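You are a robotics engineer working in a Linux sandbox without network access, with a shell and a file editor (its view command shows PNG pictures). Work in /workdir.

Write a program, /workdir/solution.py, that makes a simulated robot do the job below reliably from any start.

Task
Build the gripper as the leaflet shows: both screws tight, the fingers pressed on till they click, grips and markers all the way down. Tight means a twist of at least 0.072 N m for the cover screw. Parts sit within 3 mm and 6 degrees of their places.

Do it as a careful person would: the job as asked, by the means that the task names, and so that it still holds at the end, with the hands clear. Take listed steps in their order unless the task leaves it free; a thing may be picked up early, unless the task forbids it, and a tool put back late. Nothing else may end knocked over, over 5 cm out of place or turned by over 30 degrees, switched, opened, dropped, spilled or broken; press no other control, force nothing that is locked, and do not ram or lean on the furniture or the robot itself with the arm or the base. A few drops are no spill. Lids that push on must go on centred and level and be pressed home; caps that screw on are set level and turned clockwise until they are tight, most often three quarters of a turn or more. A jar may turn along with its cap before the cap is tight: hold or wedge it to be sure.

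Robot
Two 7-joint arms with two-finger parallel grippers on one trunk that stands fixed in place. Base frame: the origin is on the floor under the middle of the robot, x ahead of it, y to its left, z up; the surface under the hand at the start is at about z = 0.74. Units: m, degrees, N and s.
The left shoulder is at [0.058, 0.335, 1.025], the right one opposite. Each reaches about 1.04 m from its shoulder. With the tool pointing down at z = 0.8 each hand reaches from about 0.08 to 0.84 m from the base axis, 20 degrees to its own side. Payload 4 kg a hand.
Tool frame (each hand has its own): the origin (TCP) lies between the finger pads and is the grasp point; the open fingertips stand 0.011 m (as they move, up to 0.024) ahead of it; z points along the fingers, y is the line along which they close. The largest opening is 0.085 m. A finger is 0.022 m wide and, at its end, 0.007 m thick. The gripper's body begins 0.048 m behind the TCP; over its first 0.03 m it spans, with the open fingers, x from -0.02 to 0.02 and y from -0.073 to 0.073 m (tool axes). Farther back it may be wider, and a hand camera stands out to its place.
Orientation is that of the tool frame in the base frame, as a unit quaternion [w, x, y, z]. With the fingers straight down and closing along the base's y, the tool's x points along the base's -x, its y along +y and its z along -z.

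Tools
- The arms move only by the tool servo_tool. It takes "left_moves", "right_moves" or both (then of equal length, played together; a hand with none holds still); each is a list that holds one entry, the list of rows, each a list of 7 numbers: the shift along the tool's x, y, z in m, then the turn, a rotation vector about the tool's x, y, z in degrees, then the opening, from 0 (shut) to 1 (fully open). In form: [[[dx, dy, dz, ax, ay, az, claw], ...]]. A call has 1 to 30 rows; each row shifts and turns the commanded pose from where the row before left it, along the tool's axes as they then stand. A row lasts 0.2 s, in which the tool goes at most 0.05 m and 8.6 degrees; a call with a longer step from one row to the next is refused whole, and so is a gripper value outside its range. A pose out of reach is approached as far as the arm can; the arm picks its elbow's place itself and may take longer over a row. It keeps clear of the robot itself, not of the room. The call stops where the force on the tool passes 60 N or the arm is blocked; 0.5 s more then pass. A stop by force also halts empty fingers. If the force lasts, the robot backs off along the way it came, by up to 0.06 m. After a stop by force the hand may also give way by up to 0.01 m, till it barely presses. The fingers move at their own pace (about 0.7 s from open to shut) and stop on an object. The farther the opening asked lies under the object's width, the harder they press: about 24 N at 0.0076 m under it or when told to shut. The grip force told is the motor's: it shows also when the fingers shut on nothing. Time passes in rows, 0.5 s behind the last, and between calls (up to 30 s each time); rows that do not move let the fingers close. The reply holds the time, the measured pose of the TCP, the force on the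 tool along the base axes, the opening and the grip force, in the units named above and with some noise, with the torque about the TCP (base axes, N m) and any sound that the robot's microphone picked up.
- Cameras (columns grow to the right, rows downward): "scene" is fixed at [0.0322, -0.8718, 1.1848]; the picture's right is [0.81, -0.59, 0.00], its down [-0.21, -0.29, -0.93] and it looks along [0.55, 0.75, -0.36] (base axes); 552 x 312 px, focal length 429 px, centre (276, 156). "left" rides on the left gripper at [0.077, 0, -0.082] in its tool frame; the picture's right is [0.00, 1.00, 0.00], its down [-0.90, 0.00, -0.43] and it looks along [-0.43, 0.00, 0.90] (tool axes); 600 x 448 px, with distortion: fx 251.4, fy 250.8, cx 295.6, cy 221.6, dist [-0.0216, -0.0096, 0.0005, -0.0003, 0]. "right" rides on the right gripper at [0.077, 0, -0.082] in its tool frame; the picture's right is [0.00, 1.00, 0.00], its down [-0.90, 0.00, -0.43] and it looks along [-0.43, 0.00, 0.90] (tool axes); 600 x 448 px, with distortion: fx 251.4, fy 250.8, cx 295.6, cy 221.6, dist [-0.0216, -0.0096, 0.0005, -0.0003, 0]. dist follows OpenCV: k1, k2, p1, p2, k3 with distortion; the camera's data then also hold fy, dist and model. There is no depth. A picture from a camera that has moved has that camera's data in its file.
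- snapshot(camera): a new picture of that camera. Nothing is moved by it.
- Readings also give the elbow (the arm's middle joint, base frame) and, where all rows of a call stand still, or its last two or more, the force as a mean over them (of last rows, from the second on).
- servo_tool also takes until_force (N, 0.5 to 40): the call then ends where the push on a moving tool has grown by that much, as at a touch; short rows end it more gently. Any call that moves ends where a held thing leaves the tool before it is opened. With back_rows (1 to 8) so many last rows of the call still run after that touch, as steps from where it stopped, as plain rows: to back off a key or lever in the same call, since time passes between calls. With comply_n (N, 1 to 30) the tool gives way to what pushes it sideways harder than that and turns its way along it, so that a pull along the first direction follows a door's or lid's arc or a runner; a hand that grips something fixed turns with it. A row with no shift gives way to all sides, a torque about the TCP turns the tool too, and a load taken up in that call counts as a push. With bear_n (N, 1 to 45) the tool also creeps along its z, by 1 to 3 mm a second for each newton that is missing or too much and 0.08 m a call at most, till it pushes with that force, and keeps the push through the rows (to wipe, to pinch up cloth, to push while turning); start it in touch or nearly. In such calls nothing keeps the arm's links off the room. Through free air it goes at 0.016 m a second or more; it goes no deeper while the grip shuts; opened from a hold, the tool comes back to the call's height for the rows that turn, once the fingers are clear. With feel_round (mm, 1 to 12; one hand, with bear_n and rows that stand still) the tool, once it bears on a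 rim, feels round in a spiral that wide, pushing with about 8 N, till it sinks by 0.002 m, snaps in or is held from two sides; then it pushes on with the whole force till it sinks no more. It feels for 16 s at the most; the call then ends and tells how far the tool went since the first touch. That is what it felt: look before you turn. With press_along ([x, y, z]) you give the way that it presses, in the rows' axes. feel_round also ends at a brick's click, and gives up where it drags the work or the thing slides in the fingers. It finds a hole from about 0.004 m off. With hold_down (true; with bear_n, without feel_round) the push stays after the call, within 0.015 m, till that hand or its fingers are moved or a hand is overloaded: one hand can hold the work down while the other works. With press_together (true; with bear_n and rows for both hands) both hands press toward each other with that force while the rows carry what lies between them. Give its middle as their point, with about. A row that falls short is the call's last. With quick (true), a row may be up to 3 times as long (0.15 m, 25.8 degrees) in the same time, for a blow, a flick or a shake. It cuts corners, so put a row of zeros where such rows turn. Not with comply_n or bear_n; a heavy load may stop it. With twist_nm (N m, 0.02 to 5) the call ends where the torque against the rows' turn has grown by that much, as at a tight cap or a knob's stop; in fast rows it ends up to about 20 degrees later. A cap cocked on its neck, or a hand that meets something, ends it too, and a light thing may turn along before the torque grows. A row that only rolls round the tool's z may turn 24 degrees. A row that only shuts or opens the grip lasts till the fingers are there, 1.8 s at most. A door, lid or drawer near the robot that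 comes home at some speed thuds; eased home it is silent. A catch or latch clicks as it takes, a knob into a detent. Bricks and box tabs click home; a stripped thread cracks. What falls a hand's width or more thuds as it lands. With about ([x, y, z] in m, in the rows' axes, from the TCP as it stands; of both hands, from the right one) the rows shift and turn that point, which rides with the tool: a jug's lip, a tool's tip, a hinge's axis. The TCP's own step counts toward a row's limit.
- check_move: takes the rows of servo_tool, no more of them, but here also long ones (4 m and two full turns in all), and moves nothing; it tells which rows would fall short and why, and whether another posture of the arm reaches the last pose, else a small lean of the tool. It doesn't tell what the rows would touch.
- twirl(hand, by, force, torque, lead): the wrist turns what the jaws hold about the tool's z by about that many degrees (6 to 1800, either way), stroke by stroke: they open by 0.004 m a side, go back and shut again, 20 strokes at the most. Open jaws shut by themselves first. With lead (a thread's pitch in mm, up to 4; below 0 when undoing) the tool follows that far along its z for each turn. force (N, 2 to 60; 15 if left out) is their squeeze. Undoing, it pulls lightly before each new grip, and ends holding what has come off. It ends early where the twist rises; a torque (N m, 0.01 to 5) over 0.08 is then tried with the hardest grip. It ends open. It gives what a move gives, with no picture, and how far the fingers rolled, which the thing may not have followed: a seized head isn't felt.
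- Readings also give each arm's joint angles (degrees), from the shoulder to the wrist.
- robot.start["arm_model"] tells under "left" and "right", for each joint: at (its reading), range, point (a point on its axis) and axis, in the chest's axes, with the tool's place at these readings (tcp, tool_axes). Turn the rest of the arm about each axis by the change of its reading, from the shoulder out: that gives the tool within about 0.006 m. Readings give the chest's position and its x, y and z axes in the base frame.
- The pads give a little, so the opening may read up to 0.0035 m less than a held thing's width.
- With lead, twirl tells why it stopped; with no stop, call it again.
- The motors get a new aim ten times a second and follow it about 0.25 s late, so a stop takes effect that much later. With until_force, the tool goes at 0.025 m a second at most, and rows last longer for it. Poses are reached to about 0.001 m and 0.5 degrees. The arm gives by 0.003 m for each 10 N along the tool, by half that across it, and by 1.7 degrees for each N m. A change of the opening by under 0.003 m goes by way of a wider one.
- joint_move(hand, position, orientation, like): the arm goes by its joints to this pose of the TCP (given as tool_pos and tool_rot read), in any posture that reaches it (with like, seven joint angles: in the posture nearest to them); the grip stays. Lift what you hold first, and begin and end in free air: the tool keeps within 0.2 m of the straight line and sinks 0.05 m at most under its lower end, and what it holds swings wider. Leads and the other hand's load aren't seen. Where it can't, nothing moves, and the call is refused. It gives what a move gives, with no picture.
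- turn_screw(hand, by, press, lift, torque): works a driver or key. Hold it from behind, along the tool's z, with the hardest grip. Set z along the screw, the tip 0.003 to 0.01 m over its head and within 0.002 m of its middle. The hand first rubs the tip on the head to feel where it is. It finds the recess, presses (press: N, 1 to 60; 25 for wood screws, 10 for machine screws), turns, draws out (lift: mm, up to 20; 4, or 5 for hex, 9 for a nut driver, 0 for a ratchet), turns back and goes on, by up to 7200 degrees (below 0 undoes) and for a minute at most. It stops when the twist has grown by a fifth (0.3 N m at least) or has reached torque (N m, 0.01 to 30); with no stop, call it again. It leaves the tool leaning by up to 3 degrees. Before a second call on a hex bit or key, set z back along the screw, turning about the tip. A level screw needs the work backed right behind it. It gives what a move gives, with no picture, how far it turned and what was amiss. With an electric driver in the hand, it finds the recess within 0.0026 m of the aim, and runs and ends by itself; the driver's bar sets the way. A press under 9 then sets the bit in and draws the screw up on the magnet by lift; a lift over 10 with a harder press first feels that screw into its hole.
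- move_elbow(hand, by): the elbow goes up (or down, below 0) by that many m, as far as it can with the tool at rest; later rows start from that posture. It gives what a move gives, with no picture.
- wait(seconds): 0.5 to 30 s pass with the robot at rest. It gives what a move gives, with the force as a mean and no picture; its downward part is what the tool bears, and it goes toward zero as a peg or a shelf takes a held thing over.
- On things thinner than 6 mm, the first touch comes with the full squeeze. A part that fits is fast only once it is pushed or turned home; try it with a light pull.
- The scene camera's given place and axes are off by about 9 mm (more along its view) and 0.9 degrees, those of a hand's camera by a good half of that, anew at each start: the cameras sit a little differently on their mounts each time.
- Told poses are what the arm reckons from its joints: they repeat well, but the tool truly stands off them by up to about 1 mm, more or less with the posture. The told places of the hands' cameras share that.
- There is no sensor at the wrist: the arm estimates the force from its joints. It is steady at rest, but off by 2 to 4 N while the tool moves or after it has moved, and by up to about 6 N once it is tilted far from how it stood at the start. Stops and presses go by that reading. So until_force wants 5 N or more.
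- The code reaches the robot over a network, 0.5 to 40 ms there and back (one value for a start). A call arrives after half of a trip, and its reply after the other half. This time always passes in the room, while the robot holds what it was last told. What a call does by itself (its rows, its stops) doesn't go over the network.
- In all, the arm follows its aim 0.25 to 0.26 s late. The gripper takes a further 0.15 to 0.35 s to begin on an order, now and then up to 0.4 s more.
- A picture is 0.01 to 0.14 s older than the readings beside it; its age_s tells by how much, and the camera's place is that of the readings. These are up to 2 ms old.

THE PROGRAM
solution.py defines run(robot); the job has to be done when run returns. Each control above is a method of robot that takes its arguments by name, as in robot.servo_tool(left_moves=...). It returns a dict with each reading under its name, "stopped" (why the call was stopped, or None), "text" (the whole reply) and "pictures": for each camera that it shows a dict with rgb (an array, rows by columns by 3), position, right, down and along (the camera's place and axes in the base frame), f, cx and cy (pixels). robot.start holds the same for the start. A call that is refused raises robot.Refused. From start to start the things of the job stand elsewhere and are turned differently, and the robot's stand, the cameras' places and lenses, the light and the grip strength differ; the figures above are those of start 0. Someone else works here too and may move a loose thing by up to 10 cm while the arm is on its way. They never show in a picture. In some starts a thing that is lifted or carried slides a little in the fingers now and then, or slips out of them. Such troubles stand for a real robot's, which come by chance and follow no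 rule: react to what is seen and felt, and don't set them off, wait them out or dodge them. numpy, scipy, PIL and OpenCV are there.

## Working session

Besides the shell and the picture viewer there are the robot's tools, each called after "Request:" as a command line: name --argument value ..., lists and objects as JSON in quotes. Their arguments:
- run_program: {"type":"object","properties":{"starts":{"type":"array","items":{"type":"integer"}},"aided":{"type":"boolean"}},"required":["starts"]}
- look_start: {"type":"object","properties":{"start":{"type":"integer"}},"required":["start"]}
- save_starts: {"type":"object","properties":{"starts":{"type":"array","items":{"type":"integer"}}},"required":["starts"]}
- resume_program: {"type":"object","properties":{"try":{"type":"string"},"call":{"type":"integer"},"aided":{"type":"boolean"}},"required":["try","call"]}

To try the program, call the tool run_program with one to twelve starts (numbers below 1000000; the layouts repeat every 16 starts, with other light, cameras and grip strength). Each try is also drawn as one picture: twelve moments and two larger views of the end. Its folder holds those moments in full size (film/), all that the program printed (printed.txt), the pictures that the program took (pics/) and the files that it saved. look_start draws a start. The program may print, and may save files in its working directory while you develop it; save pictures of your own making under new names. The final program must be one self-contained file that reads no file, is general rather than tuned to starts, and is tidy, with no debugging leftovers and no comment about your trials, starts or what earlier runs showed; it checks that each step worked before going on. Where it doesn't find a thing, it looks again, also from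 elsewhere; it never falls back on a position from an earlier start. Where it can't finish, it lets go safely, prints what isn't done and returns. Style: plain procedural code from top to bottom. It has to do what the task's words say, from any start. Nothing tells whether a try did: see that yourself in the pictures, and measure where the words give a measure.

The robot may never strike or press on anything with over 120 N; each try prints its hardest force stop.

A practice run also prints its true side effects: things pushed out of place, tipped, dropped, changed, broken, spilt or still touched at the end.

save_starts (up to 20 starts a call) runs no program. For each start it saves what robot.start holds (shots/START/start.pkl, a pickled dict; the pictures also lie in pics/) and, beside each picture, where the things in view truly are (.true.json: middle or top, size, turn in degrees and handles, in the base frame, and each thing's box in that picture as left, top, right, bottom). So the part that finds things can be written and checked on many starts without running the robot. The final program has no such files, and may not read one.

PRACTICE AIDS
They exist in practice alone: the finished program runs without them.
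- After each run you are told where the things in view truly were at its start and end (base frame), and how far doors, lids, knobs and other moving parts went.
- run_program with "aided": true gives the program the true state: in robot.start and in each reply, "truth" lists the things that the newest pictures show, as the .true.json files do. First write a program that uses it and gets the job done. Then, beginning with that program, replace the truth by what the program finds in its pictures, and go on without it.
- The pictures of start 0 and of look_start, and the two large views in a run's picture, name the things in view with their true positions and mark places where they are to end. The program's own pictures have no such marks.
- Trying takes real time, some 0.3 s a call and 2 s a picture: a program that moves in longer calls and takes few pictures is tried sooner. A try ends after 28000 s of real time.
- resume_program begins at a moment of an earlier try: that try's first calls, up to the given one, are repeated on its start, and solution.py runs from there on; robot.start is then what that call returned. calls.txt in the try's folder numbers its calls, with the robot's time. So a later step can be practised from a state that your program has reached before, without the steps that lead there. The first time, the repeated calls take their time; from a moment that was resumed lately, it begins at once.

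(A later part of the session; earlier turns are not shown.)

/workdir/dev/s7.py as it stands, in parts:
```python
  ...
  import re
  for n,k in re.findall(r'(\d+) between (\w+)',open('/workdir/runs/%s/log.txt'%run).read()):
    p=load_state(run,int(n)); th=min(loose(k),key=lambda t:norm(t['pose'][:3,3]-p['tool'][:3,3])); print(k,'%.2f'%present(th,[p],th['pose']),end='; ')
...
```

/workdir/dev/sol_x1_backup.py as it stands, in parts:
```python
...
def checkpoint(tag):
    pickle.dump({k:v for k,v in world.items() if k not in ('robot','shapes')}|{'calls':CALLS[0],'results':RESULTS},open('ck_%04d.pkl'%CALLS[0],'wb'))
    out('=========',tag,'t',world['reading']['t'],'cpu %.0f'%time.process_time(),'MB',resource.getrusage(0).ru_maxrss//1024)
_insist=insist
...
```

```bash
cd /workdir && nproc && cat src/c_shapes.py && cat src/f_plan.py
```

```text
2

# ---------------------------------------------------------------- shapes: convex solids, given in mm

def rect(x0, x1, y0, y1):
    return np.array([[x0, y0], [x1, y0], [x1, y1], [x0, y1]], float)


def disc(radius, x=0.0, corners=24):
    a = np.arange(corners) * 2 * np.pi / corners
    return np.c_[x + radius * np.cos(a), radius * np.sin(a)]


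def ring(outline, z):
    return np.c_[outline, np.full(len(outline), z)] * MM


def prism(outline, z0, z1, top=None):
    return np.r_[ring(outline, z0), ring(outline if top is None else top, z1)]


def box(x0, x1, y0, y1, z0, z1):
    return prism(rect(x0, x1, y0, y1), z0, z1)


def capped(x0, x1, y0, y1, z0, z1, c):
    """A box whose top edges are chamfered."""
    return [box(x0, x1, y0, y1, z0, z1 - c), prism(rect(x0, x1, y0, y1), z1 - c, z1, rect(x0 + c, x1 - c, y0 + c, y1 - c))]


def around(solids, times=2):
    """The solids, repeated evenly round the z axis."""
    return [moved(turn("z", 360 * k / times), solid) for k in range(times) for solid in solids]


def normal(polygon):
    spokes = polygon - polygon.mean(-2, keepdims=True)
    return unit(np.cross(spokes, np.roll(spokes, -1, -2)).sum(-2) * 1e9)


def planes_of(solid):
    """Outward normals and offsets of a solid's sides, bottom and top."""
    n = len(solid) // 2
    i, j = np.arange(n), (np.arange(n) + 1) % n
    sides, ends = solid[np.c_[i, j, n + j, n + i]], solid.reshape(2, n, 3)
    normals, middles = np.r_[normal(sides), normal(ends)], np.r_[sides.mean(1), ends.mean(1)]
    normals *= np.sign(np.sum(normals * (middles - solid.mean(0)), 1))[:, None]
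    return np.c_[normals, np.sum(normals * middles, 1)]


def hull_of(solids):
    planes = [planes_of(solid) for solid in solids]
    return np.concatenate(planes), np.cumsum([0] + [len(p) for p in planes[:-1]])


def distance(hull, points):
    """About how far the points are outside a hull; below 0 inside."""
    planes, starts = hull
    return np.maximum.reduceat(points @ planes[:, :3].T - planes[:, 3], starts, 1).min(1)


def gap(A, T, B, far=0.03):
    """About the least distance, up to far, between shape B and shape A at pose T in B's axes."""
    least = far
    for points, other_shape in ((moved(T, A["corners"]), B), (moved(inv(T), B["corners"]), A)):
        corners = other_shape["corners"]
        points = points[((points > corners.min(0) - far) & (points < corners.max(0) + far)).all(1)]
        if len(points):
            least = min(least, distance(other_shape["hull"], points).min())
    return least


def hidden(hull, points, eye):
    planes, starts = hull
    rate = (eye - points) @ planes[:, :3].T
    t = (planes[:, 3] - points @ planes[:, :3].T) / np.where(np.abs(rate) < 1e-12, 1e-12, rate)
    enter = np.maximum.reduceat(np.where(rate < 0, t, 0), starts, 1).clip(min=0)
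    leave = np.minimum.reduceat(np.where(rate >= 0, t, 1), starts, 1).clip(max=1)
    return (enter < leave).any(1)


def probes_in(solids, hull):
    """A dozen points spread through a shape's inside, the first of them in its bulk."""
    corners = np.concatenate(solids)
    points = np.stack(np.meshgrid(*np.linspace(corners.min(0), corners.max(0), 21).T), -1).reshape(-1, 3)
    depth = -distance(hull, points)
    chosen = [points[depth.argmax()]]
    points = points[depth >= min(2.5 * MM, 0.4 * depth.max())]
    while len(chosen) < 12:
        chosen.append(points[norm(points[:, None] - chosen).min(1).argmax()])
    return np.array(chosen)


def shape_of(solids, drawings=(), step=1.0):
    """Points along the edges of joined solids and of outlines drawn on them, with what it takes to see them."""
    hull, edges = hull_of(solids), []
    for solid in solids:
        n, faces = len(solid) // 2, planes_of(solid)[:, :3]
        for i in range(n):
            j = (i + 1) % n
            edges += [(solid[i], solid[j], faces[i], faces[n]), (solid[n + i], solid[n + j], faces[i], faces[n + 1]),
                      (solid[i], solid[n + i], faces[i], faces[(i - 1) % n])]
    creases = len(edges)
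    for outline in drawings:
        edges += [(a, b, normal(outline), normal(outline)) for a, b in zip(outline, np.roll(outline, -1, 0))]
    a, b, face, mate = map(np.array, zip(*edges))
    counts = np.maximum(1, np.round(norm(b - a) / (step * MM))).astype(int)
    k = np.repeat(np.arange(len(edges)), counts)
    points = a[k] + (b - a)[k] * np.concatenate([(np.arange(c) + 0.5) / c for c in counts])[:, None]
    along, face, mate, drawn = unit(b - a)[k], face[k], mate[k], k >= creases
    turns = (np.arange(48) + 0.5) * 2 * np.pi / 48
    spokes = face[:, None] * np.cos(turns)[:, None] + np.cross(along, face)[:, None] * np.sin(turns)[:, None]
    inside = np.stack([distance(hull, points + 0.1 * MM * spokes[:, s]) < 1e-9 for s in range(48)], 1)
    share, rounded = inside.mean(1), (np.sum(face * mate, 1) > 0.9) & ~drawn
    keep = np.flatnonzero(drawn | (rounded & (share < 0.55)) | ((np.abs(share - 0.5) > 0.05) & (share < 0.95)))
    keep = np.sort(keep[np.unique(np.round(np.c_[points / MM, np.abs(along)][keep] * 20), axis=0, return_index=True)[1]])
    skin = points + 0.03 * MM * unit((spokes * ~inside[:, :, None]).sum(1))
    return dict(solids=solids, hull=hull, corners=np.concatenate(solids), points=points[keep], along=along[keep],
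                skin=skin[keep], face=face[keep], mate=mate[keep], rounded=rounded[keep], probes=probes_in(solids, hull))


def only(shape, keep):
    return dict(shape, **{key: shape[key][keep] for key in ("points", "along", "skin", "face", "mate", "rounded")})


def merged(pieces):
    """One shape made of several (shape, pose) pieces."""
    solids = [moved(T, solid) for shape, T in pieces for solid in shape["solids"]]
    whole = dict(solids=solids, hull=hull_of(solids), corners=np.concatenate(solids), probes=pieces[0][0]["probes"])
    whole["rounded"] = np.concatenate([shape["rounded"] for shape, _ in pieces])
    for key in ("points", "skin", "along", "face", "mate"):
        whole[key] = np.concatenate([shape[key] @ T[:3, :3].T + T[:3, 3] * (key in ("points", "skin")) for shape, T in pieces])
    return whole


def make_shapes():
    """Every part stands on z = 0, the screwdriver on its tip. A rack's origin is under its post, a finger's in its socket."""
    holes = lambda radius, z: around([ring(disc(radius, 60), z)])
    cog = prism(np.array([[8, -1.6], [11.8, -0.45], [11.8, 0.45], [8, 1.6]]), 0.5, 8.6)
    tooth = np.array([[-1.84, -12.5], [1.84, -12.5], [0.63, -9.2], [-0.63, -9.2]])
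    screw = shape_of([prism(disc(2.1), 0.3, 15.7), prism(disc(4.4), 15.7, 19), prism(disc(4.4), 19, 20, disc(4))], [ring(disc(2.8), 20)], 0.7)
    page = turn("y", -60)
    girth = lambda z, radius: ring(disc(radius, corners=16), z)
    profile = ((0, 0.8), (5, 2.5), (102, 2.5)), ((102, 9.5), (107, 12.6), (125.5, 11.8), (150, 15.6), (190, 15.6), (199.5, 12.6), (204, 7))
    return dict(
        leaflet=dict(shape_of([prism(np.array([[0, 0], [195, 0], [153, 265]]), -210, 210)[:, [0, 2, 1]]],
                              [moved(page, ring(rect(22.5, 78.5, -195, -57.5), 0.1))], 4),
                     probes=moved(page, ring([(v, u) for v in (32, 69) for u in (-126, -66, -186, -96, -156)], 0))),
        screwdriver=dict(shape_of([np.r_[girth(*a), girth(*b)] for piece in profile for a, b in zip(piece, piece[1:])],
                                  [girth(14, 2.5), girth(125.5, 11.8), girth(190, 15.6)], 2),
                         probes=np.concatenate([ring([(0, -5), (0, 5)], z) for z in (157, 117, 195, 137, 177)])),
        block=shape_of([box(-40, 40, -15.75, 15.75, 0.5, 14.5)], step=1.5),
        housing=shape_of([box(-71, 71, -29, 29, 0.5, 7.8)] + around([
            box(20.6, 71, -29, 29, 7.8, 42.1), box(45.2, 71, -29, 29, 42.1, 52.5), box(21.5, 45.2, 19.3, 29, 42.1, 52.5),
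            box(21.5, 45.2, -29, -19.3, 42.1, 52.5), box(-12.3, 12.3, 11.6, 13, 7.8, 14)]), holes(2.6, 52.5), 1.5),
        cover=shape_of([box(-16.1, 16.1, -6.5, 6.5, 0.5, 7.8)] + around([
            box(-71, 71, 6.5, 29, 0.5, 7.8), box(48.1, 71, -6.5, 6.5, 0.5, 7.8)]), holes(2.7, 7.8), 1.5),
        servo=shape_of([box(-20, 20, -11, 11, 0.5, 32.1), prism(disc(4.9), 32.1, 33.8), prism(disc(3), 33.8, 43),
                        prism(disc(3), 43, 44, disc(2))]),
        pinion=shape_of([prism(disc(8.6, corners=28), 0.5, 9.9)] + around([moved(turn("z", 90), cog)], 14),
                        [ring(disc(3), 9.9)]),
        rack=shape_of([box(-7.7, 63.7, -18.9, -12.5, 0.5, 9.8), box(-7.7, 8, -12.5, 7.2, 0.5, 9.8),
                       *capped(-6, 6, -6, 6, 9.8, 19.4, 1), *capped(-4.55, 4.55, -4.55, 4.55, 19.4, 33.5, 1.2),
                       *[prism(tooth + [10.14 + k * TOOTH / MM, 0], 0.5, 9.8) for k in range(12)]]),
        screw=only(screw, (np.abs(screw["points"][:, 2] - 0.0173) > 0.002) | (np.abs(screw["along"][:, 2]) > 0.9)),
        finger=shape_of([box(-8.55, 8.55, -8.5, 8.5, 0, 13.7), prism(rect(-8.55, 8.55, -8.5, 8.5), 13.7, 36, rect(-4, 8.55, -8.5, 8.5)),
                         *capped(-1.8, 6.26, -6, 6, 36, 54, 1.2), box(-30, -8.55, -7, 7, 9.2, 13.6),
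                         box(-24.6, -17.6, -3.5, 3.5, 13.6, 22)]),
        grip=shape_of(capped(-8, 8, -10, 10, 0, 23.9, 2)),
        marker=shape_of([box(-9, 9, -9, 9, 0, 18.1)], [ring(rect(-7.16, 7.16, -7.16, 7.16), 18.1),
                        ring(rect(-5.17, -2.97, -5.17, 5.17), 18.1), ring(rect(-1.09, 5.17, -5.17, 5.17), 18.1)]))


# ---------------------------------------------------------------- the robot's own hand, in the tool frame

def fingertip(opening):
    """How far the fingertips stand ahead of the TCP."""
    return np.sqrt(0.0575 ** 2 - (opening / 2 - 0.0057) ** 2) - 0.033


def link(half_width, y0, z0, y1, z1, radius):
    """A flat bar between two pivots of the fingers' linkage."""
    ahead = unit(np.array([y1 - y0, z1 - z0])) * radius
    aside = ahead[::-1] * [1, -1]
    outline = np.array([[y0, z0] - ahead - aside, [y1, z1] + ahead - aside, [y1, z1] + ahead + aside, [y0, z0] - ahead + aside])
    return prism(outline, -half_width, half_width)[:, [2, 0, 1]]


def hand_solids(opening, grown=0.0):
    """Both pads first, then the rest of the fingers, the body and the camera."""
    y, tip, g = opening / 2 / MM, fingertip(opening) / MM, grown
    crank = np.arcsin((y - 5.7) / 57.5) - np.arcsin(37 / 57.5)
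    elbow = 30.6 + 31.5 * np.cos(crank) + 3.8 * np.sin(crank), -83.5 - 31.5 * np.sin(crank) - 3.8 * np.cos(crank)
    pad = box(-11 - g, 11 + g, y - g, y + 7.5 + g, tip - 37.5, tip + g)
    back = prism(rect(-8 - g, 8 + g, y + 1, y + 15 + g), tip - 46, tip - 9 + g, rect(-7.5 - g, 7.5 + g, y + 1, y + 12 + g))
    linkage = [link(13.5 + g, y + 7.5, tip - 44.5, y + 25.5, tip - 51, 6.5 + g), link(13.5 + g, y + 25.5, tip - 51, *elbow, 6 + g),
               link(19.5 + g, 13.2, -77.5, y + 7.5, tip - 44.5, 6 + g)]
    return around([pad]) + around([back] + linkage) + [box(-30 - g, 30 + g, -40, 40, -140, -57 + g), box(-62, 40, -45, 45, -220, -100)]


def hand_shape(opening):
    """The hand with its camera and wrist, for keeping clear of things."""
    return outside_of_hand(round(min(opening, FULL_WIDTH) / MM * 2) / 2 * MM)


@functools.lru_cache(None)
def outside_of_hand(opening):
    solids, points = hand_solids(opening) + [box(30, 102, -24, 24, -135, -70), box(-48, 48, -48, 48, -340, -220)], []
    for solid in solids:
        low, high = solid[:4], solid[4:]
        for a, b in ((low, high), (low, np.roll(low, 1, 0)), (high, np.roll(high, 1, 0)), (high, np.roll(high, 2, 0))):
            steps = np.linspace(0, 1, int(norm(b - a).max() / (0.005 if len(points) < 8 else 0.016)) + 2)
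            points.append((a + (b - a) * steps[:, None, None]).reshape(-1, 3))
    return dict(solids=solids, hull=hull_of(solids), corners=np.unique(np.round(np.concatenate(points), 6), axis=0))


def pads_shape(opening):
    """The two pads as the hand's own camera sees them: dark faces, cut corners and a light strip on the side."""
    y, tip = opening / 2 / MM, fingertip(opening) / MM
    outline = np.array([[10.9, -37.4], [10.9, -3.4], [7.5, 0], [-7.5, 0], [-10.9, -3.4], [-10.9, -37.4]]) + [0, tip]
    pad = prism(outline, y + 0.15, y + 6.83)[:, [0, 2, 1]]
    strip = ring(rect(y + 1.57, y + 6.83, tip - 37.4, tip - 3.4), 10.9)[:, [2, 0, 1]]
    shape = shape_of([pad, pad * [1, -1, 1]], [strip, strip * [1, -1, 1]], step=0.7)
    return only(shape, (shape["points"][:, 0] < 10.8 * MM) | (np.abs(shape["points"][:, 1]) > (y + 0.2) * MM))
# ---------------------------------------------------------------- planning grasps and places

# Where the pads may pinch a part, in mm: the point, the hand's turn about the part's z, and the width there.
# The first list is for fitting the part; the second serves only to move it, turn it over or hold it still.
PINCHES = dict(
    screwdriver=([(4, 0, 138, 0, 32.5)], []),
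    housing=([(x, 0, 26, 0, 58) for x in (32, -32)], [(x, 0, 46, 0, 58) for x in (52, -52)]),
    servo=([(0, 0, 23, 0, 22)], [(0, 0, 18, 90, 40)]),
    pinion=([(0, 0, 5, 90, 23.3)], []),
    rack=([(0, 0, 26.5, yaw, 9.1) for yaw in (90, 270)],
          [(0, 0, 26.5, yaw, 9.1) for yaw in (0, 180)] + [(25, -14.05, 5, yaw, 9.7) for yaw in (0, 180)]),
    cover=([(0, 0, 4.9, 0, 58)], [(x, 0, 4.9, 0, 58) for x in (25, -25)]),
    screw=([(0, 0, 20, 0, 8.9)], []),
    finger=([(1, 0, 20, yaw, 17) for yaw in (0, 180)], [(2.23, 0, 44, yaw, 8.1) for yaw in (90, 270)]),
    grip=([(0, 0, 12, 0, 20), (0, 0, 12, 90, 16)], []),
    marker=([(x, 0, 12, yaw, 18) for x in (0, -3, 3) for yaw in (0, 180)], [(0, 0, 10, yaw, 18) for yaw in (90, 270)]))


def alike(kind):
    """The turns after which a part is the same again; the bar on a marker leaves none."""
    turns = 1 if kind == "marker" else KINDS[kind][1]
    return [turn("z", 360 * k / turns) for k in range(turns)]


def cheapest(options):
    return min(options, key=lambda option: option[0], default=(np.inf, None))


def clearance(T, opening, *but):
    """The least distance between a hand at a pose and the known things."""
    return min([0.03] + [gap(hand_shape(opening), inv(thing["pose"]) @ T, shape(thing)) - 3 * MM * (thing["kind"] == "leaflet")
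                         for thing in apart(world["things"], *but) if norm(middle(thing) - T[:3, 3]) < 0.45])


def crowding(room, wanted=0.008):
    return np.inf if room < 0.4 * MM else 3 * max(0.0, 1 - room / wanted) ** 2


def cruise():
    """A height of the TCP at which the hand and its load pass over all the parts."""
    tops = [moved(thing["pose"], shape(thing)["corners"])[:, 2].max() for thing in world["things"] if thing["kind"] in PINCHES]
    return max([world["table"] + 0.055] + tops) + 0.07


def in_reach(hand, T):
    return norm((T @ shift(z=-0.31))[:3, 3] - shoulder(hand)) < 0.73


def effort(hand, T):
    return route(hand, T, cruise())[0] if in_reach(hand, T) else np.inf


def holds(thing, pinches, tilts, rests):
    """The (cost, tool pose in the part's axes, width) of each grasp that stays off the table in all these rests."""
    found = []
    for x, y, z, yaw, wide in pinches:
        hand = hand_shape((wide + 2) * MM)
        margin = np.where(hand["corners"][:, 2] > -0.02, 1.7, 8) * MM
        for tilt in tilts:
            for depth, aside in sorted(itertools.product((6, 4.5, 3, 2), (0, 4, -4, 8, -8)), key=lambda o: abs(o[1]) / 3 - o[0]):
                G = tool_down(np.array([x, y, z]) * MM, yaw, tilt) @ shift(aside * MM, 0, depth * MM - fingertip(wide * MM))
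                fits = [S @ G for S in alike(thing["kind"]) if all(
                    lean(rest @ S @ G, DOWN) < 62 and (moved(rest @ S @ G, hand["corners"])[:, 2] > margin).all() for rest in rests)]
                if fits and gap(hand, G, shape(thing)) > 0.4 * MM:
                    found += [(abs(tilt) / 25 + abs(aside) / 10 + (6 - depth) / 5, H, wide * MM) for H in fits]
                    break
    return found


def plan_grasp(thing, grasps, onward):
    """The cost and the (hand, grasp, width, opening) of the best way to take a thing; onward rates what comes after."""
    options = []
    for cost, G, wide in grasps:
        T = thing["pose"] @ G
        hands = [hand for hand in HANDS if in_reach(hand, T) and not world["held"][hand]]
        if hands:
            more, opening = cheapest((crowding(min(clearance(T, wide + extra, thing), clearance(T @ shift(z=-0.04), wide + extra, thing),
                                                   2 * gap(hand_shape(wide + extra), G, shape(thing)) + 2 * MM)) + (0.022 - extra) * 60,
                                      min(wide + extra, FULL_WIDTH)) for extra in (0.022, 0.012, 0.006))
            options += [(cost + more, cost + more + angle(world["aim"][hand], T) / 340, hand, G, wide, opening) for hand in hands]
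    best, rated = (np.inf, None), 0
    for cost, least, hand, G, wide, opening in sorted(options, key=lambda option: option[1]):
        if least >= best[0] or rated >= 10:
            break
        cost += effort(hand, thing["pose"] @ G @ shift(z=-0.065)) + 0.2 * effort(hand, thing["pose"] @ G)
        cost += onward(hand, G, wide) if cost < best[0] else 0
        best, rated = cheapest([best, (cost, (hand, G, wide, opening))]), rated + (best[0] < np.inf)
    return best


def plan_seat(hand, kind, G, wide, seat, depth):
    """The cost of the best way round to fit a part that is held so, and that turn."""
    work, options = housing(), []
    for S in alike(kind):
        eye = (seat @ S @ shift(z=depth + 0.008) @ G @ world["mount"][hand])[:3, 3]
        blind = hidden(shape(work)["hull"], moved(seat, [[0, 0, depth + MM]]), eye)[0]
        room = crowding(clearance(work["pose"] @ seat @ S @ G, wide + 0.008), 0.004)
        T = work["pose"] @ seat @ S @ shift(z=depth) @ G
        options.append((room + 4 * blind + angle(world["aim"][hand], T) / 340, T, S))
    best, rated = (np.inf, None), 0
    for cost, T, S in sorted(options, key=lambda option: option[0]):
        if cost < best[0] and rated < 4:
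            best, rated = cheapest([best, (cost + effort(hand, T), S)]), rated + (best[0] < np.inf)
    return best


def map_ground(pictures):
    """Notes how far each spot of the table is from a mat's edge or from something unknown."""
    grid = table_grid(*BENCH, world["table"], CELL)
    cells, tint, count = grid.reshape(-1, 3), np.zeros((grid[..., 0].size, 3)), np.zeros(grid[..., 0].size)
    for picture in pictures:
        plain = np.flatnonzero(np.subtract(*showing([(picture, colour_map(picture))], cells, -1)) < 0)
        colour = np.log(smooth(picture)[tuple(np.round(project(picture, cells[plain])).astype(int).T[::-1])] + 1)
        tint[plain] += colour - colour.mean(1, keepdims=True)
        count[plain] += 1
    unknown = (count == 0).reshape(grid.shape[:2])
    nearest = ndimage.distance_transform_edt(unknown, return_distances=False, return_indices=True)
    tint = ndimage.median_filter((tint / np.maximum(count, 1)[:, None]).reshape(grid.shape)[tuple(nearest)], (5, 5, 1))
    edge = norm(ndimage.maximum_filter(tint, (3, 3, 1)) - ndimage.minimum_filter(tint, (3, 3, 1))) > 0.09
    strange = ndimage.binary_opening(unknown, np.ones((3, 3))) & (room_map() > 0.03)
    world["flat"] = ndimage.distance_transform_edt(~(edge | strange), CELL)


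def cell_of(points):
    return np.round((points[..., :2] - BENCH[0]) / CELL).astype(int)


def room_map(*but):
    """How far each spot of the table is from the known things."""
    free = np.ones(table_grid(*BENCH, 0, CELL).shape[:2], np.uint8)
    for thing in apart(world["things"], *but):
        cv2.fillConvexPoly(free, cv2.convexHull(cell_of(moved(thing["pose"], shape(thing)["corners"]))[:, ::-1].astype(np.int32)), 0)
    return ndimage.distance_transform_edt(free, CELL)


def site_costs(spots, footprint, *but):
    """How ill each spot suits a thing with this footprint: it should be flat, roomy and handy for both arms."""
    rows, columns = np.moveaxis(cell_of(spots[:, None] + footprint), -1, 0)
    flat, room = (field[rows.clip(0, field.shape[0] - 1), columns.clip(0, field.shape[1] - 1)].min(1)
                  for field in (world["flat"], room_map(*but)))
    stretch = np.max([norm((spots - shoulder(hand))[:, :2]) for hand in HANDS], 0)
    return (8 * (1 - flat / 0.016).clip(min=0) + 10 * (1 - room / 0.065).clip(min=0) ** 2 + 20 * (room < 0.015)
            + 250 * (stretch - 0.48).clip(min=0) ** 2 + 300 * (0.39 - spots[:, 0]).clip(min=0) ** 2)


def best_site(footprint, *but):
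    spots = table_grid((0.33, -0.35), (0.66, 0.35), world["table"], 0.01).reshape(-1, 3)
    costs = site_costs(spots, footprint, *but)
    return costs.min(), spots[costs.argmin()]
```

```bash
cd /workdir && grep -H "TROUBLE\|=========\|END t" runs/04[12]_*/log.txt | sed 's/runs\///; s/\/log.txt//; s/=========//' | cut -c1-150 | awk '{print}' | head -150
```

```text
041_start0:26  add servo t 29.2 cpu 87 MB 292
041_start0:76  add pinion t 127.5 cpu 90 MB 292
041_start0:105  add rack t 163.2 cpu 92 MB 292
041_start0:136  add rack t 198.1 cpu 94 MB 292
041_start0:185  add cover t 272.3 cpu 99 MB 292
041_start0:212  add screw t 310.4 cpu 102 MB 292
041_start0:258  add screw t 366.5 cpu 111 MB 292
041_start0:303  screw_down  t 432.3 cpu 119 MB 298
041_start0:321 TROUBLE the fingers do not get round the screw's head @ insist screw_down
041_start0:417 TROUBLE the screw does not come down on the cover @ insist screw_down
041_start0:495  screw_down  t 990.4 cpu 147 MB 300
041_start0:581  add finger t 1237.4 cpu 155 MB 300
041_start0:614  add finger t 1284.6 cpu 159 MB 317
041_start0:647  add grip t 1330.0 cpu 164 MB 334
041_start0:694  add grip t 1392.4 cpu 174 MB 342
041_start0:723  add marker t 1437.3 cpu 181 MB 349
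041_start0:725 TROUBLE the marker needs another grasp @ insist add fetch pick grasp
041_start0:729 TROUBLE the marker needs another grasp @ insist add fetch pick grasp
041_start0:765  add marker t 1501.6 cpu 190 MB 356
041_start0:797 END t 1552.1 cpu 197
041_start2:27  add servo t 30.4 cpu 70 MB 287
041_start2:84  add pinion t 134.9 cpu 73 MB 287
041_start2:117  add rack t 170.2 cpu 75 MB 287
041_start2:150  add rack t 208.8 cpu 77 MB 287
041_start2:181  add cover t 243.5 cpu 79 MB 287
041_start2:213  add screw t 286.0 cpu 82 MB 287
041_start2:258  add screw t 344.3 cpu 93 MB 287
041_start2:304  screw_down  t 410.4 cpu 100 MB 287
041_start2:322 TROUBLE the fingers do not get round the screw's head @ insist screw_down
041_start2:345 TROUBLE the fingers do not get round the screw's head @ insist screw_down
041_start2:444  screw_down  t 742.3 cpu 128 MB 287
041_start2:521  add finger t 970.1 cpu 134 MB 287
041_start2:550  add finger t 1011.8 cpu 139 MB 303
041_start2:605 TROUBLE the finger does not sit right @ insist add
041_start2:654 TROUBLE the finger does not sit right @ insist add
041_start2:707 TROUBLE the finger does not sit right @ insist add
041_start2:771 TROUBLE the finger does not sit right @ insist add
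041_start2:775 TROUBLE the finger is not where it was @ insist add fetch pick grasp confirm
041_start2:840 TROUBLE no finger is to be seen @ insist add fetch search
041_start2:898 TROUBLE no finger is to be seen @ insist add fetch search
041_start2:955 END t 1642.8 cpu 219
041_start3:26  add servo t 31.1 cpu 74 MB 292
041_start3:78  add pinion t 131.2 cpu 77 MB 292
041_start3:109  add rack t 163.7 cpu 79 MB 292
041_start3:135  add rack t 193.5 cpu 81 MB 292
041_start3:162  add cover t 226.2 cpu 83 MB 292
041_start3:191  add screw t 267.0 cpu 86 MB 292
041_start3:221  add screw t 306.0 cpu 94 MB 292
041_start3:258  screw_down  t 355.2 cpu 99 MB 292
041_start3:328  screw_down  t 572.7 cpu 107 MB 292
041_start3:398  add finger t 802.1 cpu 116 MB 292
041_start3:449 TROUBLE the finger does not go in @ insist add
041_start3:488  add finger t 934.2 cpu 130 MB 292
041_start3:530  add grip t 997.9 cpu 140 MB 303
041_start3:573  add grip t 1067.2 cpu 151 MB 311
041_start3:615  add marker t 1128.5 cpu 162 MB 318
041_start3:619 TROUBLE the marker is not where it was @ insist add fetch pick grasp confirm
041_start3:653  add marker t 1180.6 cpu 168 MB 325
041_start3:733 END t 1328.8 cpu 202
041_start4:27  add servo t 30.9 cpu 70 MB 287
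041_start4:77  add pinion t 124.1 cpu 73 MB 287
041_start4:108  add rack t 157.5 cpu 75 MB 287
041_start4:122 TROUBLE the fingers did not close on the rack @ insist add fetch pick grasp shut_on
041_start4:126 TROUBLE the rack is not where it was @ insist add fetch pick grasp confirm
041_start4:159  add rack t 223.7 cpu 78 MB 287
041_start4:195  add cover t 292.0 cpu 93 MB 287
041_start4:224  add screw t 333.3 cpu 96 MB 287
041_start4:276 TROUBLE the screw does not sit right @ insist add
041_start4:280 TROUBLE the screw is not where it was @ insist add fetch pick grasp confirm
041_start4:328  add screw t 482.8 cpu 116 MB 287
041_start4:378 TROUBLE the fingers cannot get at the screw @ insist add fetch shift_aside
041_start4:380 TROUBLE the fingers cannot get at the screw @ insist add fetch shift_aside
041_start4:382 TROUBLE the fingers cannot get at the screw @ insist add fetch shift_aside
041_start4:384 TROUBLE the fingers cannot get at the screw @ insist add fetch shift_aside
041_start4:384 TROUBLE the fingers cannot get at the screw @ insist add fetch shift_aside
041_start4:384 TROUBLE the fingers cannot get at the screw @ insist add fetch shift_aside
041_start4:384 TROUBLE the fingers cannot get at the screw @ insist add fetch shift_aside
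041_start4:385 END t 616.6 cpu 157
042_start5:28  add servo t 42.9 cpu 114 MB 293
042_start5:80  add pinion t 141.9 cpu 119 MB 293
042_start5:128  add rack t 203.9 cpu 126 MB 293
042_start5:156  add rack t 236.7 cpu 129 MB 293
042_start5:207  add cover t 305.1 cpu 137 MB 293
042_start5:237  add screw t 347.5 cpu 142 MB 293
042_start5:265  add screw t 390.3 cpu 151 MB 293
042_start5:298 TROUBLE the screw does not go in @ insist add
042_start5:314 TROUBLE the fingers did not close on the screw @ insist add fetch pick grasp shut_on
042_start5:328 TROUBLE the fingers did not close on the screw @ insist add fetch pick grasp shut_on
042_start5:338 TROUBLE the fingers did not close on the screw @ insist add fetch pick grasp shut_on
042_start5:353 TROUBLE the fingers did not close on the screw @ insist add fetch pick grasp shut_on
042_start5:363 TROUBLE the fingers did not close on the screw @ insist add fetch pick grasp shut_on
042_start5:378 TROUBLE the fingers did not close on the screw @ insist add fetch pick grasp shut_on
042_start5:392 END t 576.4 cpu 187
042_start6:29  add servo t 46.0 cpu 137 MB 293
042_start6:95  add pinion t 168.2 cpu 143 MB 293
042_start6:127  add rack t 208.6 cpu 147 MB 293
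042_start6:153  add rack t 241.0 cpu 151 MB 293
042_start6:166 TROUBLE the fingers did not close on the rack @ insist add fetch pick grasp shut_on
042_start6:170 TROUBLE the rack is not where it was @ insist add fetch pick grasp confirm
042_start6:214  add cover t 342.2 cpu 177 MB 293
042_start6:240  add screw t 378.3 cpu 182 MB 293
042_start6:392  add screw t 559.3 cpu 194 MB 293
042_start6:417  screw_down  t 596.7 cpu 201 MB 293
042_start6:488  screw_down  t 815.0 cpu 212 MB 293
042_start6:561  add finger t 1031.8 cpu 222 MB 293
042_start6:595  add finger t 1080.0 cpu 228 MB 293
042_start6:637  add grip t 1144.5 cpu 237 MB 296
042_start6:669  add grip t 1189.9 cpu 243 MB 312
042_start6:697  add marker t 1230.9 cpu 250 MB 320
042_start6:733  add marker t 1286.2 cpu 271 MB 327
042_start6:735 TROUBLE the marker needs another grasp @ insist add fetch pick grasp
042_start6:772 END t 1353.4 cpu 282
```

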